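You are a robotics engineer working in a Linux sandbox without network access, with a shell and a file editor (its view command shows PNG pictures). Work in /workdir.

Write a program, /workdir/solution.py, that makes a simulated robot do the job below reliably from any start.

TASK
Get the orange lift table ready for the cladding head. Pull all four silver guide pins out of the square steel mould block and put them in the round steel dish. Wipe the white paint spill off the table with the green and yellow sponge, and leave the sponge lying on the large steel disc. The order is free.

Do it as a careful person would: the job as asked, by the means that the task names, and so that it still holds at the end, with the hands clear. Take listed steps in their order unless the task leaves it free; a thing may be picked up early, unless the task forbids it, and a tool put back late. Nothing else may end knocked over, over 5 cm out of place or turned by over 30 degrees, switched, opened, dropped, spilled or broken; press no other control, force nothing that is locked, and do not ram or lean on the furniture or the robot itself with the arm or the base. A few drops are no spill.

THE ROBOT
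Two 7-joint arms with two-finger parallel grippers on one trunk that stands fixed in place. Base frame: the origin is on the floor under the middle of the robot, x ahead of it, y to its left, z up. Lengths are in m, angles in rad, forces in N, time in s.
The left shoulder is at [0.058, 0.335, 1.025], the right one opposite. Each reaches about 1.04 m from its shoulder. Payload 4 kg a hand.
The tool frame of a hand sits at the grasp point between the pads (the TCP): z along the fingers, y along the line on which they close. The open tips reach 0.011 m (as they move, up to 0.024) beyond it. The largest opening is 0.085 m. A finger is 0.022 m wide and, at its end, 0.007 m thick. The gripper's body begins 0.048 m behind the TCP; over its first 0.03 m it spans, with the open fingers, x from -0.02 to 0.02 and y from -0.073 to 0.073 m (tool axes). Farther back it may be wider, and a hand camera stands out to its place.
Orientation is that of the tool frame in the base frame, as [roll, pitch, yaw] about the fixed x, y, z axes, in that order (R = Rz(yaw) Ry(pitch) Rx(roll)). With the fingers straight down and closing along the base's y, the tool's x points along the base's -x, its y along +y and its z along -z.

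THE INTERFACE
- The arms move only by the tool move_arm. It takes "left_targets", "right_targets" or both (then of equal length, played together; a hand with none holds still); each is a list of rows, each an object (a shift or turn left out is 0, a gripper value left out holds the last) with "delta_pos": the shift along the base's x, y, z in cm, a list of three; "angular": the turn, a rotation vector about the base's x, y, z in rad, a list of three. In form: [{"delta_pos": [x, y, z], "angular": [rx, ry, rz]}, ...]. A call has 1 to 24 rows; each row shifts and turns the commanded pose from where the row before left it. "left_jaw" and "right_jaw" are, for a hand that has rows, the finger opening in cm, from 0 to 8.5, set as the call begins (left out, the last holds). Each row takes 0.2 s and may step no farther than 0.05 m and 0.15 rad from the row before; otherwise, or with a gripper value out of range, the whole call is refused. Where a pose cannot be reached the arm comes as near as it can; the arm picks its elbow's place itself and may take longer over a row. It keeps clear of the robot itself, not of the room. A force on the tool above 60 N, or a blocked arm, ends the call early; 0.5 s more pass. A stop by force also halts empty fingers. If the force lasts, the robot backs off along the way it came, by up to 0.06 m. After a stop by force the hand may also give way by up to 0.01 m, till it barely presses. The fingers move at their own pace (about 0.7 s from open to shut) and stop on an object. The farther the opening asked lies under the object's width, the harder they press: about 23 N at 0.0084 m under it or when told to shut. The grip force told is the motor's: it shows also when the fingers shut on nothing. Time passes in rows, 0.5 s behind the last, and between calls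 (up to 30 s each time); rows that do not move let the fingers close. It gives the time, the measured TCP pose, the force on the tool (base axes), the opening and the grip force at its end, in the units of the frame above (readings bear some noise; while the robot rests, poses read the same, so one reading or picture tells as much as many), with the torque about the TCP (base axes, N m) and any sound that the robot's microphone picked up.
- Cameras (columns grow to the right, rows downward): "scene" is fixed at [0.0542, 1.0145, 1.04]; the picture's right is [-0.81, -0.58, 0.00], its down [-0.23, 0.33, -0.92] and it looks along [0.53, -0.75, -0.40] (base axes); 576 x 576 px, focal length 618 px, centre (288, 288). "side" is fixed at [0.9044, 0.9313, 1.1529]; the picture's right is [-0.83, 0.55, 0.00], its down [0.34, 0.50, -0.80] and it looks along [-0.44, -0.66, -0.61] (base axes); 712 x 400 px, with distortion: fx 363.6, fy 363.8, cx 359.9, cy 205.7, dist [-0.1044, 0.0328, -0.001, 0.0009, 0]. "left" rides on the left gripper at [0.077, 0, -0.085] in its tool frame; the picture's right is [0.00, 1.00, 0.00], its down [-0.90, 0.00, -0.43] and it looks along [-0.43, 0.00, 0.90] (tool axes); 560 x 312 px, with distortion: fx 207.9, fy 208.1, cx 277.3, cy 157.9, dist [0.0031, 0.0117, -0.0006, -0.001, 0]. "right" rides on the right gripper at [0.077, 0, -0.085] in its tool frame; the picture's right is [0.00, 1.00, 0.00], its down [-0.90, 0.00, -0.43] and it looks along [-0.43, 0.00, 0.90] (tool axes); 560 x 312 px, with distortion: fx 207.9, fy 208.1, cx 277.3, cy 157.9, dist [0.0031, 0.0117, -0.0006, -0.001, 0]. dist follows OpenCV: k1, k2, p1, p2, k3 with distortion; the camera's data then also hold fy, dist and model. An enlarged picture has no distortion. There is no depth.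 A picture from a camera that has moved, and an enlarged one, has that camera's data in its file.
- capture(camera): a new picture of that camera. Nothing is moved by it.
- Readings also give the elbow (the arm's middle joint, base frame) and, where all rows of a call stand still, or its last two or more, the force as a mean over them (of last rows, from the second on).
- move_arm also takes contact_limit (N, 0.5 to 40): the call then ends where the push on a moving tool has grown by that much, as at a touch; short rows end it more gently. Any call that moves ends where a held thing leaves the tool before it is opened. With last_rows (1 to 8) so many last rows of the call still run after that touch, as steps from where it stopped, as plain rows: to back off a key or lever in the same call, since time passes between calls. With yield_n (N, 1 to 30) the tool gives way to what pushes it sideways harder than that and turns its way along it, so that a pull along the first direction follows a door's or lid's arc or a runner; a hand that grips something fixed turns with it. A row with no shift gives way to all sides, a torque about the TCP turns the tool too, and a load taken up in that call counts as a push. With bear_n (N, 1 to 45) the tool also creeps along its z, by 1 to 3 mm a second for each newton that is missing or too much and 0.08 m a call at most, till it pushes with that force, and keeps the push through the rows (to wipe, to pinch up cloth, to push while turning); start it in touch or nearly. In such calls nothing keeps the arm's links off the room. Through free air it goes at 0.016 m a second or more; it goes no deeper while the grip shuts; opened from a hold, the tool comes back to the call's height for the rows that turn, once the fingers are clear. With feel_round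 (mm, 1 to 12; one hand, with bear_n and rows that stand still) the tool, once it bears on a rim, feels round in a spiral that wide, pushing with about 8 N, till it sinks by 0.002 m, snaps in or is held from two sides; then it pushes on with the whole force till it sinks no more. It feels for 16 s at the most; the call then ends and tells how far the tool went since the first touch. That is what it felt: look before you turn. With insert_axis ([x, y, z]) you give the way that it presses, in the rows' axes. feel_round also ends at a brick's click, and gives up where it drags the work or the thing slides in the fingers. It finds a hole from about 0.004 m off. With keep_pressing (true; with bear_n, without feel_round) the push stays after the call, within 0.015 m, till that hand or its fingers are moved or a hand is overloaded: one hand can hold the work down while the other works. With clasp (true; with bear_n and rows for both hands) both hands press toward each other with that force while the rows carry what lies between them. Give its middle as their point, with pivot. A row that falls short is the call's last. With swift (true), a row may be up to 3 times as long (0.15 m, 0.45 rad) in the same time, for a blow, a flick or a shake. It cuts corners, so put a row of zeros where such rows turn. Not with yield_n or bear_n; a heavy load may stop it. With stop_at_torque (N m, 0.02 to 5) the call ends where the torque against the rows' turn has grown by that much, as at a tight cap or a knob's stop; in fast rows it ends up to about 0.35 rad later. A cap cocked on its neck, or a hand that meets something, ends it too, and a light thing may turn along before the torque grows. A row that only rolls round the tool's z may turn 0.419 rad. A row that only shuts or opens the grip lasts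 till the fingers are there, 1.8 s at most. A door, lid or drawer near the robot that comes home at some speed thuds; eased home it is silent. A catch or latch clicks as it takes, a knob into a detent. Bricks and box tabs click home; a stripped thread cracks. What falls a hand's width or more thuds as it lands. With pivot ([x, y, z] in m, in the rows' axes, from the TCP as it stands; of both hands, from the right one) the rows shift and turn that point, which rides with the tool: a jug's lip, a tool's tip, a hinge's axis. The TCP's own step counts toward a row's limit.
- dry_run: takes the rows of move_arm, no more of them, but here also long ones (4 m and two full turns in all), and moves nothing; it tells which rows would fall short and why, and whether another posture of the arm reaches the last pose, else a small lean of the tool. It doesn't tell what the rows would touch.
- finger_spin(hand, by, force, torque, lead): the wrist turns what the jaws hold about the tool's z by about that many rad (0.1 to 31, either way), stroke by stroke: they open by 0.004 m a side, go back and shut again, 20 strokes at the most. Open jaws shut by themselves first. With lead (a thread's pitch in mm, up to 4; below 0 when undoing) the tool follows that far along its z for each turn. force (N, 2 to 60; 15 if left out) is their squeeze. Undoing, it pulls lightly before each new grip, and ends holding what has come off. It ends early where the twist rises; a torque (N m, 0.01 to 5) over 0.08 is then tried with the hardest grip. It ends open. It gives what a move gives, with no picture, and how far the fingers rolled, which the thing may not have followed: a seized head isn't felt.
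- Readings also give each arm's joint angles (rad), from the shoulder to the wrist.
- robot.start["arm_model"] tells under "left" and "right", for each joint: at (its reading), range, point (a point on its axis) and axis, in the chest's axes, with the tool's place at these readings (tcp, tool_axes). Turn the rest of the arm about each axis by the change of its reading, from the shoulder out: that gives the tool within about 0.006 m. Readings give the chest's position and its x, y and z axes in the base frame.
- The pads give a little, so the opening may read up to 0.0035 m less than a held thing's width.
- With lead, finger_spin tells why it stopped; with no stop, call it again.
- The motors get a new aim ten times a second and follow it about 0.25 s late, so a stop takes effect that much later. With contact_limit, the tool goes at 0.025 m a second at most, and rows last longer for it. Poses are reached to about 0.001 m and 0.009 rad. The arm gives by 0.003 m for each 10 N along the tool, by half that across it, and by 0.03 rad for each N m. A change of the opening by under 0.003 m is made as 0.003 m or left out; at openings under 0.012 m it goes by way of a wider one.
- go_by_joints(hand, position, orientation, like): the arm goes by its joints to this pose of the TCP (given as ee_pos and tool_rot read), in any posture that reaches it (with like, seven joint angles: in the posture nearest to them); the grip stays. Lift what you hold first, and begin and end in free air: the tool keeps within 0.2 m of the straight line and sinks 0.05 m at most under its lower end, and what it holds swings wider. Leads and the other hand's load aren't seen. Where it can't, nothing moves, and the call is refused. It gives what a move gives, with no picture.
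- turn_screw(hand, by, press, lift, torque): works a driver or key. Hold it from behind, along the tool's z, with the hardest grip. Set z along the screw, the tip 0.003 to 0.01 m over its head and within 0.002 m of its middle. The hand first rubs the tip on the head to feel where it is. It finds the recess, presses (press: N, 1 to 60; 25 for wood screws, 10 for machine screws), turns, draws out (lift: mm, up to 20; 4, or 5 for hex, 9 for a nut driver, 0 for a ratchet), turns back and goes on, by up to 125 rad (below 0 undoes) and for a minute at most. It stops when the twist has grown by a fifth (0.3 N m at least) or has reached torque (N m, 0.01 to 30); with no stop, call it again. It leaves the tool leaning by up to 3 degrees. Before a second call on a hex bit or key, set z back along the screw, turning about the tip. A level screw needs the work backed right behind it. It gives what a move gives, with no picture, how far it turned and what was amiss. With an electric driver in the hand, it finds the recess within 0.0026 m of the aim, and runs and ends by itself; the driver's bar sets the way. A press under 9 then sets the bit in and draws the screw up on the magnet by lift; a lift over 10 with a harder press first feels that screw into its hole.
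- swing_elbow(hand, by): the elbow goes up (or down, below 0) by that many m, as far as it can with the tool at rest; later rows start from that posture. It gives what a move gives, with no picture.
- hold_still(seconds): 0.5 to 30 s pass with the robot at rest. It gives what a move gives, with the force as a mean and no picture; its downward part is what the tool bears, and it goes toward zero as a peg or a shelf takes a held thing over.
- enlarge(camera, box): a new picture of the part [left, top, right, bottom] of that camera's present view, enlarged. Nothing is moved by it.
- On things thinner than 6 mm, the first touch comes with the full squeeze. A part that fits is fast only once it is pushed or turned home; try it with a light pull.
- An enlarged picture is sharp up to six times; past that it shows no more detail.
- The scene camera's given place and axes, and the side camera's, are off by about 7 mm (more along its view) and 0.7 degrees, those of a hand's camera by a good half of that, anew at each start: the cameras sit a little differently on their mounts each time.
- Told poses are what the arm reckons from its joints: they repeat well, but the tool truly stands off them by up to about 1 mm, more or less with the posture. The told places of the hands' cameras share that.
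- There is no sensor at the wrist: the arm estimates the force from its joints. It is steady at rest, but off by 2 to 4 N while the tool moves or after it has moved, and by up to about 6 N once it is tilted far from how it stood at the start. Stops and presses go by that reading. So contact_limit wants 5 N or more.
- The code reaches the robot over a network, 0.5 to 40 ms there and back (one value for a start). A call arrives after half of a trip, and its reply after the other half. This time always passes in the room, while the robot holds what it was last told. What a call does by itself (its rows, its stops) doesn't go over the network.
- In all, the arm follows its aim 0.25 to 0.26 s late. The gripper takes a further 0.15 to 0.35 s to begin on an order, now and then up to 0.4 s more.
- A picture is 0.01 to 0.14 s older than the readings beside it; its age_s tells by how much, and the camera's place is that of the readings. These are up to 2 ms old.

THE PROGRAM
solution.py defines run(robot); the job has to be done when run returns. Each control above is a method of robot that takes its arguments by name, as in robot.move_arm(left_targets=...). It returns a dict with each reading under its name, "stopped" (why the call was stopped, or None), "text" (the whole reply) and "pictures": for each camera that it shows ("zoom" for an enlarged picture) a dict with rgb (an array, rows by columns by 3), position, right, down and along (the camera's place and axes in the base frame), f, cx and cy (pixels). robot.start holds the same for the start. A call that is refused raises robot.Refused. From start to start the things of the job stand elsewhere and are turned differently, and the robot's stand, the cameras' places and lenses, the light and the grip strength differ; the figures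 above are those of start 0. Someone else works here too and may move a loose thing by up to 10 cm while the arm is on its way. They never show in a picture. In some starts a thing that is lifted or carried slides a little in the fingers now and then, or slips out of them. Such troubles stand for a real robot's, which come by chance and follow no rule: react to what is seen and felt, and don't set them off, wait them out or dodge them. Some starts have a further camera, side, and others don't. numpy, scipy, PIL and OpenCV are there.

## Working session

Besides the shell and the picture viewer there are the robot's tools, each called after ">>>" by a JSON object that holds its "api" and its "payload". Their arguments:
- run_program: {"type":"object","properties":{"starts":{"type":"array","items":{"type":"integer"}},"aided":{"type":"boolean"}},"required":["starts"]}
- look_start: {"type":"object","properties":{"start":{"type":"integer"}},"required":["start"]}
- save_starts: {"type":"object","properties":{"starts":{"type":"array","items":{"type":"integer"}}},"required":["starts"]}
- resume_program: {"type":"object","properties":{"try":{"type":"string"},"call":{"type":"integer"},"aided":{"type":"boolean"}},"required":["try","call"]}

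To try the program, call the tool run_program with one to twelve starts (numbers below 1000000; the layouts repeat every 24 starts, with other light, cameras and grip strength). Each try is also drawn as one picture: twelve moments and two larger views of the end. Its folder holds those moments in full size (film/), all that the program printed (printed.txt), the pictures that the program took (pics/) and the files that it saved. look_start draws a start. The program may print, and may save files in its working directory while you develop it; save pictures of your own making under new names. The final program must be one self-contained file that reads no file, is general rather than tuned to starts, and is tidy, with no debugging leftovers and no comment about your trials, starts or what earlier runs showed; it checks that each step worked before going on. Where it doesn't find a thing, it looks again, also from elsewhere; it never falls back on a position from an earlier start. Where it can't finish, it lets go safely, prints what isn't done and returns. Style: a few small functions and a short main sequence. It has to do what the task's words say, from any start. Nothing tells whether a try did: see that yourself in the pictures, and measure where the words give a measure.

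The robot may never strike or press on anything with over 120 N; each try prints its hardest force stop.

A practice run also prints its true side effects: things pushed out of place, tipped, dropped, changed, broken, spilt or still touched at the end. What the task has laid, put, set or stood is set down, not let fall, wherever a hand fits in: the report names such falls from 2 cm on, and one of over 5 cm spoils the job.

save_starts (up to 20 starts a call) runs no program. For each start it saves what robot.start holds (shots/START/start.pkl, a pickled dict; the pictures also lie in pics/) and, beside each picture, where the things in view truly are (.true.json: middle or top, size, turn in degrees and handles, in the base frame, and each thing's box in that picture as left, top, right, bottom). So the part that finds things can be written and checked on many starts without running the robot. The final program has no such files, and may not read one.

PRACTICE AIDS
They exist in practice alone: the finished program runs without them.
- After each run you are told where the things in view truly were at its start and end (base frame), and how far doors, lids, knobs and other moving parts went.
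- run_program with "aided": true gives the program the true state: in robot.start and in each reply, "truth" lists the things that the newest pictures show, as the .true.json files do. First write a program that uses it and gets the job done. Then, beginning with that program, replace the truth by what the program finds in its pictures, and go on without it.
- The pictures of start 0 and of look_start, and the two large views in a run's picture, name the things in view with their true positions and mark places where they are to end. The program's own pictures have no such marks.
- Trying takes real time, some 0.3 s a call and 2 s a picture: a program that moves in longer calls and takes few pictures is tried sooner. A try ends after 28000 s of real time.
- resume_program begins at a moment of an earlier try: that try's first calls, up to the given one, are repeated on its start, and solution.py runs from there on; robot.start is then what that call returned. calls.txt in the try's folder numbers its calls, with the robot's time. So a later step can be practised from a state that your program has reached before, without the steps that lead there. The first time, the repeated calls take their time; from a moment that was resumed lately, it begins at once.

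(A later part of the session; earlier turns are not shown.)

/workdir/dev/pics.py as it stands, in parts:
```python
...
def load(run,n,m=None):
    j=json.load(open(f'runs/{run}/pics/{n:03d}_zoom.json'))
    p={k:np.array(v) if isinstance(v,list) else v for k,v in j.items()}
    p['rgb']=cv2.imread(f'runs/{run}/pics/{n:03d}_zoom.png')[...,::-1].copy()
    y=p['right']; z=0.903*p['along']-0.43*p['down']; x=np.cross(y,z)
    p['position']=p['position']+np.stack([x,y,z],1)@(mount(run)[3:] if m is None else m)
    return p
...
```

```bash
cd /workdir; cat dev/main.py
```

```text
"""Gets the lift table ready: guide pins into the dish, spill wiped, sponge on the disc.

The left arm does the work and finds everything with its own camera. An attitude of the
hand is (yaw, tilt, roll): yaw is the heading of its camera side, and tilt swings the
fingers from straight down toward that heading. Lengths are in m, angles in rad.
"""
from dataclasses import dataclass, replace
from itertools import product
from typing import Callable

import cv2
import numpy as np
from scipy.ndimage import map_coordinates
from scipy.optimize import minimize
from scipy.spatial import cKDTree
from scipy.spatial.transform import Rotation

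UP = np.array([0.0, 0.0, 1.0])
SHOULDER = np.array([0.058, 0.335, 1.025])
WRIST_TO_TCP = 0.31
CAMERA_PLACE = np.array([0.077, 0.0, -0.085])   # in the tool frame
CAMERA_PITCH = 0.445                            # between its axis and the tool's z
RIGHT_HAND_REST = np.array([0.33, -0.30, 0.92])
OPEN = 0.085
TRAVEL_HEIGHT = 0.145                           # of the TCP over the table
LOOK_DISTANCE = 0.33
TRIES = 4

PIN_LENGTH, PIN_INSET, PIN_TILT = 0.058, 0.022, 0.52
HEAD_IN_HAND = np.array([0.002, 0.0, 0.009])    # the middle of a held pin's head, in the tool frame
HEAD_WHEN_LAID = np.array([0.012, 0.0, 0.034])  # from the middle of its lane, as its other end touches
LANES = 0.031, -0.031, 0.011, -0.011            # side by side in the dish
DISH_FLOOR = 0.014                              # over the table
SPONGE_OPENING, SPONGE_JAW, WIPE_FORCE = 0.075, 0.04, 8
PAINT_GRAIN, SPECK = 0.0015, 6e-5                # a speck (m2) is a drop or a scratch, no spill


class Trouble(Exception):
    """A step did not work."""


# ---------------------------------------------------------------- the things and their looks

def redness(rgb):
    return (rgb[..., 0] - rgb[..., 1]) / (rgb[..., 0] + 5)


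def steel(rgb):
    return np.clip((0.48 - redness(rgb)) / 0.16, 0, 1)


def orange(rgb):
    return 1 - steel(rgb)


def green(rgb):
    r, g, b = np.moveaxis(rgb, -1, 0)
    return np.clip(((g - r) / (g + 5) - 0.1) / 0.15, 0, 1) * np.clip((b / (g + 5) - 0.2) / 0.1, 0, 1)


def brightness(rgb):
    return np.log(rgb[..., 1] + 15)


def edge(d):
    return -d * np.exp(-d * d)


def dark_line(d):
    return (2 * d * d - 1) * np.exp(-d * d)


@dataclass(eq=False)
class Thing:
    """A prism whose top is a rounded rectangle; `pos` is the middle of that top."""
    name: str
    half: tuple
    corner: float
    height: float
    colour: Callable = steel
    profile: Callable = edge      # how the colour runs across the outline
    grain: float = 0.003          # the detail at which the outline is sought
    least: float = 0.35           # the contrast at which it counts as seen
    pos: np.ndarray = None
    yaw: float = 0.0

    def distance(self, xy):
        """Signed distance of points from the outline, seen from above."""
        q = np.abs(turned(xy - self.pos[:2], -self.yaw)) - self.half + self.corner
        return np.linalg.norm(np.maximum(q, 0), axis=-1) + np.minimum(q.max(-1), 0) - self.corner

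    def gap(self, points):
        return np.maximum(self.distance(points[..., :2]), points[..., 2] - self.pos[2])


TABLE = Thing("table", (0.348, 0.241), 0.005, 0.0, orange, grain=0.008)
BLOCK = Thing("mould block", (0.1, 0.09), 0.002, 0.05, least=0.5)
DISH = Thing("dish", (0.075, 0.075), 0.075, 0.042)
DISC = Thing("disc", (0.066, 0.066), 0.066, 0.022)
SPONGE = Thing("sponge", (0.045, 0.03), 0.008, 0.032, green, least=0.5)
PIN_HEAD = Thing("pin", (0.01, 0.01), 0.01, 0.078, brightness, dark_line, 0.0004, 0.1)


def turned(xy, yaw):
    c, s = np.cos(yaw), np.sin(yaw)
    return np.asarray(xy) @ np.array([[c, s], [-s, c]])


def at_height(xy, z):
    return np.concatenate([xy, np.full(np.shape(xy)[:-1] + (1,), z)], axis=-1)


def heading(offset):
    return np.arctan2(offset[..., 1], offset[..., 0])


def grid(radius, step):
    line = np.arange(-int(radius / step), int(radius / step) + 1) * step
    return np.stack(np.meshgrid(line, line), -1)


def sample(picture, layer, points):
    """A layer of the picture where these points show; NaN outside the picture."""
    ray = points - picture["position"]
    scale = picture["f"] / np.maximum(ray @ picture["along"], 1e-3)
    pixel = [picture["cy"] + scale * (ray @ picture["down"]) - 0.5,
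             picture["cx"] + scale * (ray @ picture["right"]) - 0.5]
    return map_coordinates(layer, pixel, order=1, cval=np.nan)


def outline_kernel(thing, yaw):
    """Weights round a thing's middle that give the contrast across its outline."""
    xy = grid(np.hypot(*thing.half) + 4 * thing.grain, thing.grain)
    weight = thing.profile(replace(thing, pos=np.zeros(3), yaw=yaw).distance(xy) / (1.7 * thing.grain))
    weight[np.abs(weight) < 0.02] = 0
    return xy, weight / np.where(weight > 0, weight[weight > 0].sum(), -weight[weight < 0].sum())


def match(picture, thing, centre, radius, heights, allowed=None):
    """The thing where its outline fits the picture best, or None if it fits nowhere.

    Given several heights, it also tells the height from the size that the thing shows."""
    blur = 0.5 * thing.grain * picture["f"] / np.linalg.norm(picture["position"] - [*centre[:2], heights[0]])
    layer = cv2.GaussianBlur(thing.colour(picture["rgb"].astype("f4")), (0, 0), blur)
    xy = centre[:2] + grid(radius + np.hypot(*thing.half), thing.grain)
    barred = np.linalg.norm(xy - centre[:2], axis=-1) > radius
    if allowed:
        barred |= ~allowed(xy)
    yaws = [0.0] if thing.corner == thing.half[0] else np.arange(0, np.pi, 0.07)
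    kernels = [outline_kernel(thing, yaw)[1].astype("f4") for yaw in yaws]
    best, guess = -np.inf, None
    for z in heights:
        view = np.nan_to_num(sample(picture, layer, at_height(xy, z)), nan=layer.mean())
        for yaw, kernel in zip(yaws, kernels):
            score = np.where(barred, -1, cv2.filter2D(view, -1, kernel, borderType=cv2.BORDER_REPLICATE))
            if score.max() > best:
                best, guess = score.max(), np.array([*xy.reshape(-1, 2)[score.argmax()], z, yaw])

    offsets, weight = outline_kernel(thing, 0.0)
    offsets, weight = offsets[weight != 0], weight[weight != 0]
    steps = thing.grain * np.array([1, 1, 3 * (len(heights) > 1), (len(yaws) > 1) / thing.half[0]])

    def misfit(change):
        x, y, z, yaw = guess + steps * change
        seen = sample(picture, layer, at_height(turned(offsets, yaw) + [x, y], z))
        return -weight @ np.nan_to_num(seen, nan=layer.mean())

    fit = minimize(misfit, np.zeros(4), method="Nelder-Mead",
                   options=dict(initial_simplex=np.eye(5, 4), xatol=0.02, fatol=1e-4))
    pose = guess + steps * fit.x
    TRACE('match', thing.name, pose, -fit.fun, best)
    return replace(thing, pos=pose[:3], yaw=pose[3]) if min(best + 0.1, -fit.fun) > thing.least else None


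# ---------------------------------------------------------------- the hand

def rotation(att):
    yaw, tilt, roll = np.moveaxis(np.asarray(att, float), -1, 0)
    return Rotation.from_euler("xyz", np.stack([np.pi + roll, -tilt, yaw], -1))


def in_reach(pos, att):
    wrist = pos - WRIST_TO_TCP * rotation(att).apply(UP) - SHOULDER
    return ((np.linalg.norm(wrist, axis=-1) < 0.722) & (np.linalg.norm(wrist[..., :2], axis=-1) > 0.27)
            & (np.abs(att[0] - heading(wrist)) < 2.1))


def hand_points(opening):
    """Points all over the fingers, knuckles, body and camera, in the tool frame."""
    y = opening / 2
    boxes = [(-0.011, 0.011, y, y + 0.007, 0.0, 0.023), (-0.011, 0.011, y, y + 0.013, -0.012, 0.012),
             (-0.02, 0.02, y, y + 0.032, -0.04, -0.016), (-0.02, 0.02, 0.0, 0.073, -0.08, -0.048),
             (-0.055, -0.033, 0.0, 0.016, -0.124, -0.083), (0.065, 0.095, 0.0, 0.014, -0.115, -0.082),
             (-0.036, 0.08, 0.0, 0.04, -0.16, -0.125)]
    side = np.array([p for b in boxes for p in product(np.linspace(*b[:2], 3), np.linspace(*b[2:4], 3), b[4:])])
    return np.vstack([side, side * [1, -1, 1]])


class Hand:
    """The left hand and its camera."""

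    def __init__(self, robot):
        self.robot, self.reading = robot, robot.start
        self.lens = robot.start["pictures"]["left"]
        self.mount_error = np.zeros(3)

    @property
    def pos(self):
        return np.array(self.reading["left_ee_pos"])

    @property
    def att(self):
        """The yaw is counted on as the wrist is wound, so that no turn runs into its stop."""
        roll, pitch, yaw = self.reading["left_tool_rot"]
        joints = self.reading["left_joint angles"]
        wound = -joints[0] - joints[6]
        return np.array([wound + (yaw - wound + np.pi) % (2 * np.pi) - np.pi, -pitch, roll % (2 * np.pi) - np.pi])

    @property
    def holding(self):
        return self.reading["left_gripper_force"] > 2 and self.reading["left_width"] > 0.008

    def follow(self, points, att=None, **options):
        """Goes through the points, one a row. Returns why it was stopped, or None."""
        shifts = np.diff([self.pos, *points], axis=0) * 100
        turns = rotation(np.linspace(self.att, self.att if att is None else att, len(points) + 1))
        turns = (turns[1:] * turns[:-1].inv()).as_rotvec()
        rows = [dict(delta_pos=s.tolist(), angular=t.tolist()) for s, t in zip(shifts, turns)]
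        for first in range(0, len(rows), 24):
            self.reading = self.robot.move_arm(left_targets=rows[first:first + 24], **options)
            if self.reading["stopped"]:
                break
        return self.reading["stopped"]

    def go(self, pos, att=None, pace=0.035, **options):
        """A straight move. Returns why it was stopped, or None."""
        turn = 0 if att is None else np.abs(att - self.att).sum()
        rows = int(max(np.linalg.norm(pos - self.pos) / pace, turn / 0.13)) + 1
        return self.follow(np.linspace(self.pos, pos, rows + 1)[1:], att, **options)

    def reach(self, pos, att=None, **options):
        """A straight move that has to arrive."""
        stopped = self.go(pos, att, **options)
        if stopped or np.linalg.norm(self.pos - pos) > 0.01:
            raise Trouble(stopped or "the hand did not arrive")

    def jaw(self, opening):
        self.reading = self.robot.move_arm(left_targets=[{}, {}], left_jaw=opening * 100)

    def picture(self, sight, spread):
        """An enlarged picture round the line `sight` rad above the camera's axis."""
        rows, columns = self.lens["rgb"].shape[:2]
        f, cx, cy = self.lens["f"], self.lens["cx"], self.lens["cy"]
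        wide = f * np.tan(spread) / np.cos(sight)
        box = [cx - wide, cy - f * np.tan(sight + spread), cx + wide, cy - f * np.tan(sight - spread)]
        box = np.clip(box, 0, [columns, rows, columns, rows]).astype(int).tolist()
        picture = dict(self.robot.enlarge(camera="left", box=box)["pictures"]["zoom"])
        picture["position"] = picture["position"] + rotation(self.att).apply(self.mount_error)
        return picture


# ---------------------------------------------------------------- the work place

@dataclass
class Load:
    """How the hand has to stand to set down what it holds."""
    tilt: float
    offset: np.ndarray    # of the TCP from the middle of the load's foot, at yaw 0
    opening: float        # that frees it


class Cell:
    """The table and what stands on it, as last seen, and the hand's ways about it."""

    def __init__(self, robot):
        self.hand = Hand(robot)
        self.table = self.load = None
        self.seen = {}       # by name

    @property
    def level(self):
        return self.table.pos[2]

    def things(self, but=None):
        return [thing for thing in self.seen.values() if thing.name != but]

    def clearance(self, pos, att, points, but=None):
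        """How far these points of the tool frame would be from the nearest thing."""
        points = np.asarray(pos)[..., None, :] + rotation(att).apply(points)
        return np.min([thing.gap(points).min(-1) for thing in self.things(but)], axis=0)

    def choose(self, poses, opening, but=None):
        """The first pose that is in reach and leaves the hand room, else the roomiest."""
        poses = [pose for pose in poses if in_reach(*pose)]
        points = hand_points(opening)
        room = [min(self.clearance(*pose, points, but), 0.0035) for pose in poses]
        if not poses or max(room) < -0.002:
            raise Trouble("there is no way to get the hand there")
        return poses[int(np.argmax(room))]

    def rise(self):
        if self.table and self.hand.pos[2] < self.level + TRAVEL_HEIGHT - 0.01:
            self.hand.reach(at_height(self.hand.pos[:2], self.level + TRAVEL_HEIGHT), pace=0.02)

    def travel(self, pos, att):
        """Goes to the pose, or to travel height over it, passing above all things."""
        self.rise()
        safe = self.level + TRAVEL_HEIGHT if self.table else self.hand.pos[2]
        self.hand.reach(at_height(pos[:2], max(pos[2], safe)), np.asarray(att, float))

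    def look(self, target, radius, distance=LOOK_DISTANCE, sight=0.23, turn=0.0, slant=0.0):
        """A picture of a place, from as nearly above it (or that slant) as the arm reaches."""
        lean = CAMERA_PITCH - sight
        line = CAMERA_PLACE + distance * np.array([-np.sin(lean), 0, np.cos(lean)])
        for more in sorted(np.arange(-0.7, 0.71, 0.05), key=abs):
            att = np.array([heading(target - SHOULDER) + turn, lean + slant + more, 0])
            pos = target - rotation(att).apply(line)
            if in_reach(pos, att):
                self.travel(pos, att)
                return self.hand.picture(sight, np.arctan(radius / distance))
        raise Trouble("the camera cannot be brought there")

    def overviews(self):
        """Pictures of the whole table, from one side after another."""
        across = (self.table.yaw - heading(self.table.pos - SHOULDER)) % np.pi - np.pi / 2
        along = turned([self.table.half[0] / 2, 0], self.table.yaw)
        for shift, turn in (0, across), (1, across), (-1, across), (0, 0.0):
            yield self.look(self.table.pos + [*(shift * along), 0], 0.45, 0.65, turn=turn)

    def support(self, pos, but=None):
        """The height of what lies under a place."""
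        tops = [self.level + DISH_FLOOR if thing.name == DISH.name else thing.pos[2]
                for thing in self.things(but) if thing.distance(pos[:2]) < 0]
        return max(tops, default=self.level)

    def spot(self, thing, picture, centre, radius):
        """Seeks a loose thing in a picture and notes where it is. Only the sponge may lie on another."""
        self.seen.pop(thing.name, None)
        stacks = thing.name == SPONGE.name
        others = [] if stacks else self.things(SPONGE.name)
        heights = self.level + thing.height + np.array([0, 0.02, 0.045] if stacks else [0])
        found = match(picture, thing, centre, radius, heights,
                      lambda xy: np.all([self.table.distance(xy) < 0] + [t.distance(xy) > 0.03 for t in others], axis=0))
< truncated lines 345-363 >
...      if not known:
                break
            found = self.spot(thing, self.look(known.pos, 0.15, distance, sight), known.pos, 0.13)
            if not found:
                self.spot(thing, self.look(known.pos, 0.22, 0.45, sight), known.pos, 0.2)
            elif np.linalg.norm(found.pos - known.pos) < 0.03:
                return found
        raise Trouble(f"the {thing.name} was not found")

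    def come_round(self, pos, att, opening):
        """Comes down gently, so that the open fingers stand on either side of a thing."""
        self.hand.jaw(opening)
        self.travel(pos, att)
        self.hand.reach(pos, att, pace=0.005, contact_limit=12)

    def take(self, squeeze):
        self.hand.jaw(squeeze)
        if not self.hand.holding:
            raise Trouble("the fingers closed on nothing")
        if self.hand.go(self.hand.pos + 0.04 * UP, pace=0.005, contact_limit=30) or not self.hand.holding:
            self.hand.jaw(self.load.opening)
            raise Trouble("the thing did not come along")

    def lower(self, pos, att):
        """Brings the load down to where it should touch, or to a touch that a second try confirms."""
        self.travel(pos, att)
        self.hand.reach(pos + 0.03 * UP, att, pace=0.015)
        for _ in range(4):
            before = self.hand.pos[2]
            stopped = self.hand.go(pos - 0.005 * UP, att, pace=0.004, contact_limit=6)
            if not stopped or before - self.hand.pos[2] < 0.002 or self.hand.pos[2] < pos[2] + 0.003:
                break
        if not self.hand.holding:
            raise Trouble("the thing slipped out of the fingers")
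        if self.hand.pos[2] > pos[2] + 0.02:
            raise Trouble("something is in the way")

    def set_down(self, place, lane=0.0, into=None):
        """Sets the load down with its foot on that place, or by `lane` to the side of it."""
        load = self.load
        yaws = heading(place - SHOULDER) + np.array(sorted(np.arange(-1.5, 1.51, 0.3), key=abs))
        self.lower(*self.choose([(place + at_height(turned(load.offset[:2] + [0, lane], yaw), load.offset[2]),
                                  np.array([yaw, load.tilt + more, 0]))
                                 for more in (0, 0.1, 0.2, 0.3) for yaw in yaws], load.opening, but=into))
        self.hand.jaw(load.opening)
        self.rise()

    def put_aside(self):
        """Sets the load down on a roomy part of the table near the robot."""
        xy = self.table.pos[:2] + grid(0.4, 0.02).reshape(-1, 2)
        room = np.min([-self.table.distance(xy)] + [thing.distance(xy) for thing in self.things()], axis=0)
        best = np.argmax(np.minimum(room, 0.08) - 0.05 * np.linalg.norm(xy - SHOULDER[:2], axis=1))
        self.set_down(at_height(xy[best], self.level))


# ---------------------------------------------------------------- getting the bearings

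def park_right_hand(robot):
    shift = (RIGHT_HAND_REST - robot.start["right_ee_pos"]) * 100
    robot.move_arm(right_targets=[dict(delta_pos=(shift / 16).tolist())] * 16)


def find_table(cell):
    """Looks down in front of the shoulder, and from there to either side. Returns the block."""
    for side in 0.0, -0.25, 0.25:
        place = SHOULDER + [0.5, side, -0.5]
        picture = cell.look(place, 0.6, 0.6)
        table = match(picture, TABLE, place, 0.35, place[2] + np.arange(-0.2, 0.21, 0.025))
        block = table and match(picture, BLOCK, table.pos, 0.35, table.pos[2] + BLOCK.height + np.arange(-0.04, 0.041, 0.02),
                                lambda xy: table.distance(xy) < 0)
        if block:
            cell.table = table
            return block
    raise Trouble("the table with the mould block was not found")


def calibrate(cell, block):
    """Views of the block from several sides give its true place and the camera's offset."""
    terms, places = [], []
    for turn, slant in (0, 0), (1.5, -0.35), (0, 0.4), (-1.5, -0.35), (0, -0.35):
        picture = cell.look(block.pos, 0.16, turn=turn, slant=slant)
        seen = match(picture, BLOCK, block.pos, 0.05, block.pos[2] + np.arange(-0.02, 0.021, 0.01))
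        if seen:
            block = seen
            terms.append(np.hstack([np.eye(3), -rotation(cell.hand.att).as_matrix()]))
            places.append(seen.pos)
    if len(places) < 4:
        raise Trouble("the mould block could not be measured")
    solution = np.linalg.lstsq(np.vstack(terms), np.hstack(places), rcond=None)[0]
    TRACE('calib', solution, np.vstack(terms) @ solution - np.hstack(places))
    cell.hand.mount_error += solution[3:]
    cell.seen[BLOCK.name] = replace(block, pos=solution[:3])
    cell.table.pos[2] = solution[2] - BLOCK.height


def get_bearings(cell):
    calibrate(cell, find_table(cell))
    cell.survey(DISH, DISC, SPONGE)


# ---------------------------------------------------------------- the pins

def pin_places(cell):
    """Where the pins stand in the block's corners, the one nearest to the dish first."""
    block = cell.seen[BLOCK.name]
    corners = block.pos[:2] + turned(np.subtract(BLOCK.half, PIN_INSET) * list(product((1, -1), repeat=2)), block.yaw)
    corners = sorted(corners, key=lambda xy: np.linalg.norm(xy - cell.seen.get(DISH.name, block).pos[:2]))
    pins = [replace(PIN_HEAD, name=f"pin {k + 1}", pos=at_height(xy, cell.level + PIN_HEAD.height))
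            for k, xy in enumerate(corners)]
    cell.seen.update({pin.name: pin for pin in pins})
    return pins


def see_head(cell, pin):
    """The head of the pin if it stands in its hole, or None if the hole is empty."""
    for turn in 0.0, 0.8:
        picture = cell.look(pin.pos, 0.04, turn=turn)
        head = match(picture, pin, pin.pos, 0.012, [pin.pos[2]])
        if head:
            light = sample(picture, brightness(picture["rgb"].astype("f4")), at_height(head.pos[:2] + grid(0.014, 0.001), head.pos[2]))
            TRACE('pin light', np.median(light[10:19, 10:19]) - np.median(light))
            return head if np.median(light[10:19, 10:19]) - np.median(light) > -0.4 else None
    return None


def pull_pin(cell, head):
    """Takes the pin with the hand tilted, so that it can be laid down by tilting back."""
    yaws = heading(head.pos - SHOULDER) + np.array([0, 0.4, -0.4, 0.8, -0.8, 1.2, -1.2])
    atts = [np.array([yaw, PIN_TILT, 0]) for yaw in yaws]
    poses = [(head.pos - 0.005 * UP - rotation(att).apply(HEAD_IN_HAND), att) for att in atts]
    cell.come_round(*cell.choose(poses, 0.05, but=head.name), 0.05)
    cell.load = Load(-PIN_TILT, HEAD_WHEN_LAID - rotation([0, -PIN_TILT, 0]).apply(HEAD_IN_HAND), 0.03)
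    cell.take(0.0)
    cell.seen.pop(head.name, None)


def find_stray(cell):
    cell.hand.jaw(OPEN)
    cell.look(cell.seen[BLOCK.name].pos, 0.2)
    cell.find(DISH)
    return None


def move_pin(cell, pin, lane):
    """Brings one pin into the dish, from its hole or from where it has fallen."""
    if not cell.hand.holding:
        head = see_head(cell, pin)
        if head:
            pull_pin(cell, head)
        else:
            find_stray(cell)
            return
    dish = cell.find(DISH, distance=0.2)
    cell.set_down(at_height(dish.pos[:2], cell.level + DISH_FLOOR), lane, into=DISH.name)
    if np.linalg.norm(cell.find(DISH).pos - dish.pos) > 0.015:
        raise Trouble("the dish has moved")


# ---------------------------------------------------------------- the spill and the sponge

def see_paint(cell, picture, centre, radius):
    """The places on the bare table that are whiter than the table, patch by patch."""
    xy = centre[:2] + grid(radius, PAINT_GRAIN)
    rgb = np.stack([sample(picture, picture["rgb"][..., k].astype("f4"), at_height(xy, cell.level)) for k in range(3)], -1)
    bare = np.isfinite(rgb[..., 0]) & (cell.table.distance(xy) < -0.012)
    toward = (picture["position"][:2] - xy) / (picture["position"][2] - cell.level)
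    for thing, part in product(cell.things(), (0, 0.5, 1)):
        bare &= thing.distance(xy + toward * part * (thing.pos[2] - cell.level)) > 0.006
    blue = rgb[..., 2] / (rgb[..., 0] + 5)
    paint = bare & (blue > np.percentile(blue[bare], 30) + 0.15) & (rgb[..., 0] > 0.7 * np.median(rgb[..., 0][bare]))
    count, labels = cv2.connectedComponents(cv2.morphologyEx(paint.astype("u1"), cv2.MORPH_OPEN, np.ones((2, 2))))
    TRACE('paint', sorted([int((labels == k).sum() * 2.25) for k in range(1, count)])[::-1][:8])
    return [xy[labels == k] for k in range(1, count) if np.sum(labels == k) * PAINT_GRAIN ** 2 > SPECK]


def find_spill(cell):
    """The middle of the largest patch of paint on the table."""
    for picture in cell.overviews():
        patches = see_paint(cell, picture, cell.table.pos, 0.42)
        if patches and max(map(len, patches)) * PAINT_GRAIN ** 2 > 10 * SPECK:
            return at_height(max(patches, key=len).mean(0), cell.level)
    raise Trouble("no spill was found")


def paint_left(cell):
    """All the paint round the spill's place, seen over the front of what the hand may hold."""
    patches = see_paint(cell, cell.look(cell.spill, 0.12, 0.42, 0.38), cell.spill, 0.12)
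    return np.vstack([np.empty((0, 2)), *patches])


def tilt_to_reach(place):
    for tilt in np.arange(0, 0.81, 0.1):
        if in_reach(place, [heading(place - SHOULDER), tilt, 0]):
            break
    return tilt


def take_sponge(cell):
    """Takes the sponge across its width, with the hand tilted as far as it needs to reach the disc."""
    tilt = tilt_to_reach(cell.find(DISC).pos + 0.03 * UP)
    sponge = cell.find(SPONGE)
    atts = product(sponge.yaw + np.pi * np.arange(-2, 2), np.arange(-0.3, 0.81, 0.1), (0, 0.12, -0.12, 0.24, -0.24))
    atts = sorted(map(np.array, atts), key=lambda a: abs(a[1] - tilt) + 3 * (a[1] < tilt - 0.05) + 20 * abs(a[2]) + 0.01 * abs(a[0]))
    pos, att = cell.choose([(sponge.pos + 0.003 * UP, att) for att in atts], SPONGE_OPENING, but=SPONGE.name)
    cell.come_round(pos, att, SPONGE_OPENING)
    between = match(cell.hand.picture(0.0, 0.8), SPONGE, sponge.pos, 0.03, [sponge.pos[2]])
    if not between or np.linalg.norm(between.pos - sponge.pos) > 0.01:
        raise Trouble("the sponge is not between the fingers")
    cell.load = Load(att[1], (SPONGE.height + 0.005) * UP, SPONGE_OPENING)
    cell.take(SPONGE_JAW)
    del cell.seen[SPONGE.name]


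def plan_wipe(cell, paint):
    """An inward spiral over the paint that keeps the sponge and the hand off all things."""
    centre = (paint.min(0) + paint.max(0)) / 2
    angles = np.arange(0, 2 * np.pi, 0.2)
    ways = np.stack([np.cos(angles), np.sin(angles)], -1)
    rim = ways * np.maximum(((paint - centre) @ ways.T).max(0) - 0.008, 0.02)[:, None]
    turns = int(np.linalg.norm(rim, axis=1).max() / 0.032) + 1
    shrink = np.clip(np.linspace(1 + 1 / turns, 0.2, (turns + 1) * len(rim)), 0, 1)
    spiral = centre + np.tile(rim, (turns + 1, 1)) * shrink[:, None]
    places = at_height(centre + grid(np.abs(rim).max() + 0.05, 0.005).reshape(-1, 2), cell.level + 0.028)
    sole = at_height(grid(0.045, 0.015)[1:-1].reshape(-1, 2), -0.025)
    sole = rotation([0, cell.load.tilt, 0]).inv().apply(sole)
    plans = []
    for yaw in heading(places[0] - SHOULDER) + np.arange(-1.5, 1.51, 0.25):
        att = np.array([yaw, cell.load.tilt, 0])
        free = places[(cell.clearance(places, att, hand_points(SPONGE_JAW)) > 0.006) & (cell.clearance(places, att, sole) > 0.001)
                      & (cell.table.distance(places[:, :2]) < -0.015) & in_reach(places, att)]
        if len(free):
            detour, nearest = cKDTree(free[:, :2]).query(spiral)
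            plans.append((np.mean(detour ** 2), np.where(detour[:, None] < 0.004, spiral, free[nearest, :2]), att))
    if not plans:
        raise Trouble("there is no room to wipe")
    TRACE('wipe plan', [round(float(p[0]) ** 0.5, 4) for p in plans])
    return min(plans, key=lambda plan: plan[0])[1:]


def spaced(path, step):
    run = np.concatenate([[0], np.cumsum(np.linalg.norm(np.diff(path, axis=0), axis=1))])
    return np.stack([np.interp(np.arange(0, run[-1], step), run, path[:, k]) for k in (0, 1)], -1)


def wipe(cell, paint):
    """Goes over the paint slowly, so that it soaks in and is not pushed about, then twice more for the film."""
    spiral, att = plan_wipe(cell, paint)
    path = np.vstack([spaced(spiral, 0.004), spaced(spiral[::-1], 0.01), spaced(spiral, 0.01)])
    cell.lower(at_height(path[0], cell.level + cell.load.offset[2]), att)
    for first in range(0, len(path), 24):
        stopped = cell.hand.follow(at_height(path[first:first + 24], cell.hand.pos[2]), att,
                                   bear_n=WIPE_FORCE, insert_axis=[0, 0, -1])
        if stopped or not cell.hand.holding:
            raise Trouble(stopped or "the sponge slipped out of the fingers")


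def clear_spill(cell):
    if cell.spill is None:
        cell.spill = find_spill(cell)
    paint = paint_left(cell)
    if len(paint):
        if not cell.hand.holding:
            take_sponge(cell)
        wipe(cell, paint)
        if len(paint_left(cell)):
            raise Trouble("some paint is left")


def sponge_on_disc(cell):
    sponge, disc = cell.find(SPONGE), cell.find(DISC)
    return np.linalg.norm(sponge.pos[:2] - disc.pos[:2]) < 0.02


def leave_sponge(cell):
    if not cell.hand.holding:
        if sponge_on_disc(cell):
            return
        take_sponge(cell)
    disc = cell.find(DISC, distance=0.31, sight=0.39)
    cell.set_down(disc.pos)
    cell.seen[SPONGE.name] = replace(SPONGE, pos=disc.pos + SPONGE.height * UP)
    if not sponge_on_disc(cell):
        raise Trouble("the sponge does not lie in the middle of the disc")


# ---------------------------------------------------------------- the job

def attempt(cell, step, *details):
    """Tries a step until it works, each time from what is seen anew. Tells whether it did."""
    for action in [lambda: step(cell, *details)] * TRIES:
        try:
            action()
            return True
        except (Trouble, cell.hand.robot.Refused) as trouble:
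            print(f"{step.__name__}: {trouble}")
            TRACE('TROUBLE', step.__name__, trouble)
    return False


def free_hand(cell):
    if cell.hand.holding:
        cell.put_aside()
    cell.rise()


def run(robot):
    cell = Cell(robot)
    cell.spill = None
    park_right_hand(robot)
    if not attempt(cell, get_bearings):
        print("Not done: all of the job, as the table could not be made out.")
        return
    pins = {f"{pin.name} into the dish": (move_pin, pin, lane) for pin, lane in zip(pin_places(cell), LANES)}
    wiping = {"wiping up the spill": (clear_spill,), "leaving the sponge on the disc": (leave_sponge,)}
    undone = pins
    for _ in range(2):
        steps, undone = {**undone, **wiping}, {}
        for name, step in steps.items():
            if not attempt(cell, *step):
                undone[name] = step
                attempt(cell, free_hand)
    print("Not done: " + ", ".join(undone) if undone else "Done.")
```

```bash
cd /workdir; for f in dev/mk.sh dev/tail.py dev/stats.py dev/pics.py dev/geo.py dev/x2.py dev/x1.py; do echo "=== $f"; cat $f; done; ls runs | tail -30; nproc
```

```text
=== dev/mk.sh
#!/bin/bash
# mk.sh [experiment file]
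cd /workdir; cat dev/main.py $1 dev/tail.py > solution.py
=== dev/tail.py

# ---- dev tail
import time as _time
np.set_printoptions(precision=4, suppress=True, linewidth=200)
_LOG = open('trace.txt', 'w')
def TRACE(*a):
    print(*[round(float(x), 3) if isinstance(x, (float, np.floating)) else x for x in a], file=_LOG, flush=True)
class _Spy:
    def __init__(s, r): s._r = r; s.start = r.start; s.Refused = r.Refused; s.n = 0
    def __getattr__(s, name):
        f = getattr(s._r, name)
        def g(**k):
            t0 = _time.time(); r = f(**k); s.n += 1; s.wall = getattr(s, 'wall', {}) if 'wall' in s.__dict__ else {}; s.wall[name] = s.wall.get(name, 0) + _time.time() - t0
            if name == 'move_arm':
                import inspect
                st = [x.function for x in inspect.stack()[1:8] if x.function not in ('follow', 'go', 'reach', 'run', '_run', '<module>', '<lambda>')][:3]
                o = {a: b for a, b in k.items() if 'targets' not in a and a != 'insert_axis'}
                TRACE(f'#{s.n}', r['time_s'], '<'.join(st), len(k.get('left_targets', [])), o or '', r['left_ee_pos'], r['left_tool_rot'], 'F', r['left_force'], 'w', r['left_width'], r['left_gripper_force'], r['stopped'] or '', r.get('sound', ''))
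                extra = [l for l in r['text'].split('\n') if not l.startswith(('left_', 'right_', 'chest', 'time_s', 'left joints', 'right joints')) and l != r['stopped']]
                if extra: TRACE('   TEXT', extra)
            else: TRACE(f'#{s.n}', name, k)
            return r
        return g
_run = run
def run(robot):
    s = _Spy(robot); t0 = _time.time(); _run(s); TRACE('WALL', _time.time() - t0, s.wall, 'cpu', _time.process_time())
=== dev/stats.py
import sys,re,numpy as np,collections
S=collections.defaultdict(list)
for run in sys.argv[1:]:
    L=open(run+'/trace.txt').read().split('\n'); fn=''; first={}; out=[]
    for l in L:
        if l.startswith('#') and 'enlarge' not in l: fn=l.split()[2]
        m=re.match(r'match (.*?) \[(.*?)\] (\S+) (\S+)',l)
        if m:
            name=m[1].rstrip(' 1234'); v=np.array([float(x) for x in m[2].split()]); S[name,fn.split('<')[-1]].append(float(m[3]))
            if name in('sponge','dish','disc') and float(m[3])>0.4:
                if name in first and np.linalg.norm(v[:2]-first[name])>0.015: out.append(f'{name} {np.round(first[name],3)}->{np.round(v[:2],3)}')
                first[name]=v[:2]
    w=[l for l in L if l.startswith('calib')]
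    print(run[5:],out,[l[8:70] for l in L if l.startswith('TROUBLE')][:3],w[0][6:58] if w else '')
for k in sorted(S): print(k,len(S[k]),np.round(np.percentile(S[k],[0,10,50,100]),2))
=== dev/pics.py
import re,json,cv2,numpy as np
def shots(run):
    """[(function chain of the move before, picture number, lines after)] for a run"""
    import glob
    nums=sorted(int(f.split('/')[-1][:3]) for f in glob.glob(f'runs/{run}/pics/*_zoom.png'))
    L=open(f'runs/{run}/trace.txt').read().split('\n'); out=[]
    for i,l in enumerate(L):
        if ' enlarge ' in l:
            after=[]
            for m in L[i+1:]:
                if m.startswith('#'): break
                after.append(m)
            prev=[m for m in L[:i] if m.startswith('#') and 'enlarge' not in m]
            out.append([prev[-1].split()[2] if prev else '',after])
    return [(o[0],n,o[1]) for o,n in zip(out,nums[-len(out):])]
def mount(run):
    for l in open(f'runs/{run}/trace.txt'):
        if l.startswith('calib'): return np.array([float(x) for x in re.findall(r'-?\d+\.\d*(?:e-?\d+)?',l)[:6]])
    return np.zeros(6)
def load(run,n,m=None):
    j=json.load(open(f'runs/{run}/pics/{n:03d}_zoom.json'))
    p={k:np.array(v) if isinstance(v,list) else v for k,v in j.items()}
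    p['rgb']=cv2.imread(f'runs/{run}/pics/{n:03d}_zoom.png')[...,::-1].copy()
    y=p['right']; z=0.903*p['along']-0.43*p['down']; x=np.cross(y,z)
    p['position']=p['position']+np.stack([x,y,z],1)@(mount(run)[3:] if m is None else m)
    return p
def sheet(items,nc,out='dev/a.png',sc=1):
    ims=[]
    for label,a in items:
        a=np.ascontiguousarray(a if a.ndim==3 else np.dstack([a]*3)).astype('u1')
        a=cv2.resize(a,None,fx=sc,fy=sc,interpolation=cv2.INTER_AREA if sc<1 else cv2.INTER_CUBIC)
        cv2.putText(a,str(label),(3,13),0,0.45,(0,255,255),1); ims.append(a)
    h=max(a.shape[0] for a in ims);w=max(a.shape[1] for a in ims)
    ims=[np.pad(a,((0,h-a.shape[0]),(0,w-a.shape[1]),(0,0))) for a in ims]
    while len(ims)%nc: ims.append(ims[0]*0)
    cv2.imwrite(out,np.vstack([np.hstack(ims[i:i+nc]) for i in range(0,len(ims),nc)])[:,:,::-1])
if __name__=='__main__':
    import sys
    pat,nc,sc=sys.argv[1],int(sys.argv[2]),float(sys.argv[3])
    items=[]
    for run in sys.argv[4:]:
        run=run.rstrip('/').split('/')[-1]
        for fn,n,after in shots(run):
            if re.search(pat,fn+' '+' '.join(after)):
                a=load(run,n)['rgb']
                items.append((f'{run[9:]}:{n} {after[-1][-22:] if after else ""}',a[:,100:460]))
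    sheet(items,nc,sc=sc)
=== dev/geo.py
import sys; sys.path.insert(0,'dev')
import builtins, json, glob, pickle
builtins.TRACE=lambda *a: None
from main import *
import main
class FakeRobot:
    def __init__(s,i): s.start=pickle.load(open(f'shots/{i}/start.pkl','rb'))
def truth(i):
    T={}
    for f in glob.glob(f'shots/{i}/pics/*.true.json'):
        for t in json.load(open(f))['things']: T[(t['name'],tuple(t['centre']))]=t
    return list(T.values())
def make(i,pins=True):
    cell=Cell(FakeRobot(i)); T=truth(i); g=lambda n:[t for t in T if t['name']==n]
    B=np.array(g('mould block')[0]['centre'])
    cell.table=replace(TABLE,pos=B+[0.03,0.047,-0.025],yaw=np.pi/4)
    cell.block=replace(BLOCK,pos=B+[0,0,0.025],yaw=np.radians(48))
    for th,n in ((DISH,'steel parts dish'),(DISC,'large steel disc'),(SPONGE,'sponge')):
        t=g(n)[0]; yaw=0
        if n=='sponge':
            C=np.array(t['corners'])[:,:2]; best=None
            for y in np.arange(0,np.pi,0.01):
                q=turned(C-np.array(t['centre'][:2]),-y); e=np.abs(np.abs(q)-[0.045,0.03]).sum()
                if best is None or e<best[0]: best=(e,y)
            yaw=best[1]
        cell.loose[th.name]=replace(th,pos=at_height(np.array(t['centre'][:2]),0.515+th.height),yaw=yaw)
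    if pins:
        for signs in product((1, -1), repeat=2):
            xy = cell.block.pos[:2] + turned(np.subtract(BLOCK.half, PIN_INSET) * signs, cell.block.yaw)
            cell.holes.append(replace(PIN_HEAD, pos=at_height(xy, cell.level + PIN_HEAD.height)))
    c=B[:2]+[0.535-0.569,0.418-0.209]
    g_=grid(0.06,0.002).reshape(-1,2); paint=c+turned(g_[(g_[:,0]/0.06)**2+(g_[:,1]/0.048)**2<1],np.pi/4)
    return cell,paint
if __name__=='__main__':
  for i in range(24):
    row=[]
    for pins in (False,True):
        cell,paint=make(i,pins)
        tilt=tilt_to_reach(cell.loose['disc'].pos+0.03*UP)
        sp=cell.loose['sponge']
        try:
            pos,att=cell.choose(sponge_grips(sp,tilt),OPEN,but='sponge')
            room=cell.clearance(pos,att,hand_points(OPEN),'sponge')
            del cell.loose['sponge']
            got=[]; builtins.TRACE=lambda *a: got.append(a)
            path,watt=plan_wipe(cell,paint,att[1])
            row.append(f'need {tilt:.1f} att {np.round(att,2)} room {room:.3f} wipe yaw {watt[0]:.2f} detour {min(got[0][1]):.4f}')
        except Trouble as e: row.append(str(e))
    print(i,' | '.join(row))
=== dev/x2.py

# ---- experiment: where do dropped things end up
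import pickle
def run(robot):
    cell = Cell(robot); h = cell.hand
    rng = np.random.default_rng(int(robot.start['left_ee_pos'][0] * 1e4))
    park_right_hand(robot)
    get_bearings(cell)
    out = []
    enlarge = robot.enlarge
    truth = {}
    def spy(**k):
        r = enlarge(**k); truth['t'] = r.get('truth'); return r
    robot.__dict__['enlarge'] = spy
    def note(tag, p): out.append(dict(tag=tag, pic=p, truth=truth['t']))
    def views(tag):
        note(tag + ' block', cell.look(cell.seen[BLOCK.name].pos, 0.2, 0.4, 0.3))
        note(tag + ' dish', cell.look(cell.seen[DISH.name].pos, 0.2, 0.4, 0.3))
        note(tag + ' over', next(cell.overviews()))
        pickle.dump((out, {k: (t.pos, t.yaw) for k, t in cell.seen.items()}, (cell.table.pos, cell.table.yaw)), open('data.pkl', 'wb'))
    pins = pin_places(cell)
    views('ref')
    dish = cell.seen[DISH.name]
    for k, pin in enumerate(pins):
        try:
            pull_pin(cell, see_head(cell, pin))
            part = rng.uniform(-0.25, 1.0) if k < 3 else 1
            att = np.array([heading(dish.pos - SHOULDER), -PIN_TILT, 0])
            hover = at_height(dish.pos[:2] + turned([0.018, 0], att[0]), cell.level + TRAVEL_HEIGHT)
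            if part < 0:
                h.go(h.pos + 0.02 * UP, pace=0.005, left_jaw=4.5)
            else:
                cell.rise()
                p0, a0 = h.pos, h.att
                h.go(p0 + part * (hover - p0), a0 + part * (att - a0))
                if k == 3: note('hover', h.picture(0.25, 0.6))
                else: h.go(h.pos + (hover - h.pos) * 0.5, h.att + (att - h.att) * 0.5, left_jaw=4.5)
            h.jaw(0.045)
            TRACE('DROP', k, part, h.pos)
            views(f'pin{k} {part:.2f}')
        except (Trouble, AttributeError) as e:
            TRACE('TROUBLE', e); h.jaw(0.05); cell.rise()
    for k in range(2):
        try:
            take_sponge(cell)
            disc = cell.seen[DISC.name]
            cell.rise()
            goal = at_height(rng.uniform(0.2, 0.8) * (disc.pos - h.pos)[:2] + h.pos[:2], cell.level + (0.22, 0.145)[k])
            att = np.array([heading(goal - SHOULDER), 0.06, 0])
            h.go((h.pos + goal) / 2, (h.att + att) / 2)
            h.go(goal, att, left_jaw=8.5); h.jaw(OPEN)
            note(f'sponge{k} over', next(cell.overviews()))
        except Trouble as e:
            TRACE('TROUBLE', e); h.jaw(OPEN); cell.rise()
    views('end')
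=== dev/x1.py

# ---- experiment
def setup(robot):
    r = robot.capture(camera='left')
    class R: pass
    st = dict(robot.start); st['pictures'] = r['pictures']
    robot.start = st
    cell = Cell(robot)
    cell.table = replace(TABLE, pos=np.array([0.599, 0.256, 0.5164]), yaw=0.838)
    cell.block = replace(BLOCK, pos=np.array([0.5703, 0.2097, 0.5664]), yaw=0.83)
    cell.hand.mount_error = np.array([0.0022, -0.0017, -0.0135])
    cell.loose = {'dish': replace(DISH, pos=np.array([0.3904, 0.2936, 0.5584])), 'disc': replace(DISC, pos=np.array([0.8006, 0.3312, 0.5384]))}
    cell.hand.opening = 0.04
    return cell
def snap(cell, c):
    p = cell.look(c, 0.13, 0.24, sight=0.38)
def run(robot):
    cell = setup(robot); h = cell.hand
    c = np.array([0.535, 0.418, cell.level])
    att = np.array([-0.74, 0.2, 0])
    snap(cell, c)
    def down(xy):
        cell.travel(at_height(xy, cell.level), att)
        h.reach(at_height(xy, cell.level + 0.055), att, pace=0.02)
        cell.lower(cell.level + 0.02)
    def drag(xy, pace):
        h.go(at_height(xy, h.pos[2]), att, pace=pace, bear_n=8, insert_axis=[0, 0, -1])
    along = turned([1, 0], 0.83)
    # dab
    down(c[:2])
    robot.move_arm(left_targets=[{}] * 15, bear_n=8, insert_axis=[0, 0, -1])
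    h.reading = robot.hold_still(seconds=0.5)
    cell.lift(); snap(cell, c)
    # slow stroke
    down(c[:2] + 0.09 * along)
    drag(c[:2], 0.004)
    cell.lift(); snap(cell, c)
    # fast stroke
    down(c[:2] - 0.075 * along)
    drag(c[:2], 0.015)
    cell.lift(); snap(cell, c)
006_start34
006_start40
006_start44
006_start46
007_start28
008_start28
009_start56
009_start70
010_start49
010_start50
010_start51
010_start53
010_start54
010_start55
010_start57
010_start58
010_start59
010_start61
010_start64
010_start68
011_start72
011_start76
011_start78
011_start80
011_start84
011_start87
011_start89
011_start90
011_start91
011_start95
2
```

```bash
cd /workdir; sed -n 338,368p dev/main.py; python - <<'E'
import pickle,numpy as np
out,seen,table=pickle.load(open('runs/011_start72/data.pkl','rb'))
print([o['tag'] for o in out]); print(seen,table)
print(out[3]['truth'])
print({k:(v.shape if hasattr(v,'shape') else v) for k,v in out[3]['pic'].items()})
E
```

```text
        self.seen.pop(thing.name, None)
        stacks = thing.name == SPONGE.name
        others = [] if stacks else self.things(SPONGE.name)
        heights = self.level + thing.height + np.array([0, 0.02, 0.045] if stacks else [0])
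        found = match(picture, thing, centre, radius, heights,
                      lambda xy: np.all([self.table.distance(xy) < 0] + [t.distance(xy) > 0.03 for t in others], axis=0))
        if found and stacks:
            found = match(picture, thing, found.pos, 0.03, [self.support(found.pos) + thing.height]) or found
        if found:
            self.seen[thing.name] = found
        return found

    def survey(self, *wanted):
        for picture in self.overviews():
            wanted = [thing for thing in wanted if not self.spot(thing, picture, self.table.pos, 0.42)]
            if not wanted:
                break

    def find(self, thing, distance=LOOK_DISTANCE, sight=0.23):
        """Looks closely at a loose thing, and follows it up if it has been moved."""
        for _ in range(4):
            if thing.name not in self.seen:
                self.survey(thing)
            known = self.seen.get(thing.name)
            if not known:
                break
            found = self.spot(thing, self.look(known.pos, 0.15, distance, sight), known.pos, 0.13)
            if not found:
                self.spot(thing, self.look(known.pos, 0.22, 0.45, sight), known.pos, 0.2)
            elif np.linalg.norm(found.pos - known.pos) < 0.03:
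                return found
['ref block', 'ref dish', 'ref over', 'pin0 0.29 block', 'pin0 0.29 dish', 'pin0 0.29 over', 'pin1 -0.07 block', 'pin1 -0.07 dish', 'pin1 -0.07 over', 'hover', 'pin3 1.00 block', 'pin3 1.00 dish', 'pin3 1.00 over', 'sponge0 over', 'sponge1 over', 'end block', 'end dish', 'end over']
{'mould block': (array([0.56825187, 0.21014744, 0.56330235]), np.float64(0.8368100674275453)), 'dish': (array([0.34660732, 0.14502452, 0.55530235]), np.float64(0.0)), 'disc': (array([0.77366805, 0.36126904, 0.53530235]), np.float64(0.0))} (array([0.59263276, 0.25351063, 0.51330235]), np.float64(0.7883686510777413))
[{'name': 'guide pin', 'centre': [0.571, 0.312, 0.564], 'size': [0.021, 0.021, 0.058], 'yaw': -135.0, 'tilt': 0, 'foot_top_z': [0.535, 0.593]}, {'name': 'steel parts dish', 'centre': [0.348, 0.144, 0.536], 'size': [0.15, 0.146, 0.042], 'yaw': -51.0, 'tilt': 0, 'foot_top_z': [0.515, 0.557]}, {'name': 'guide pin', 'centre': [0.433, 0.184, 0.548], 'size': [0.021, 0.021, 0.058], 'yaw': -135.0, 'tilt': 3, 'foot_top_z': [0.518, 0.577]}, {'name': 'guide pin', 'centre': [0.672, 0.221, 0.564], 'size': [0.021, 0.021, 0.058], 'yaw': -135.0, 'tilt': 0, 'foot_top_z': [0.535, 0.593]}, {'name': 'guide pin', 'centre': [0.568, 0.105, 0.564], 'size': [0.021, 0.021, 0.058], 'yaw': -135.0, 'tilt': 0, 'foot_top_z': [0.535, 0.593]}, {'name': 'sponge', 'centre': [0.67, 0.586, 0.531], 'corners': [[0.698, 0.541, 0.518], [0.701, 0.63, 0.532], [0.641, 0.632, 0.518], [0.638, 0.542, 0.518]], 'top_z': 0.547}, {'name': 'large steel disc', 'centre': [0.775, 0.359, 0.526], 'size': [0.132, 0.132, 0.022], 'yaw': -56.0, 'tilt': 0, 'foot_top_z': [0.515, 0.537]}, {'name': 'mould block', 'centre': [0.569, 0.209, 0.54], 'size': [0.2, 0.18, 0.05], 'yaw': -132.0, 'tilt': 0, 'foot_top_z': [0.515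, 0.565]}, {'name': 'lift table top', 'centre': [0.599, 0.256, 0.507], 'moves': 'slides', 'axis': [0.0, 0.0, 1.0], 'now': -0.0, 'shut_open': [-0.16, 0.16]}]
{'position': (3,), 'right': (3,), 'down': (3,), 'along': (3,), 'f': 339.8, 'cx': 280.1, 'cy': 256.0, 'age_s': 0.022, 'rgb': (312, 560, 3)}
```

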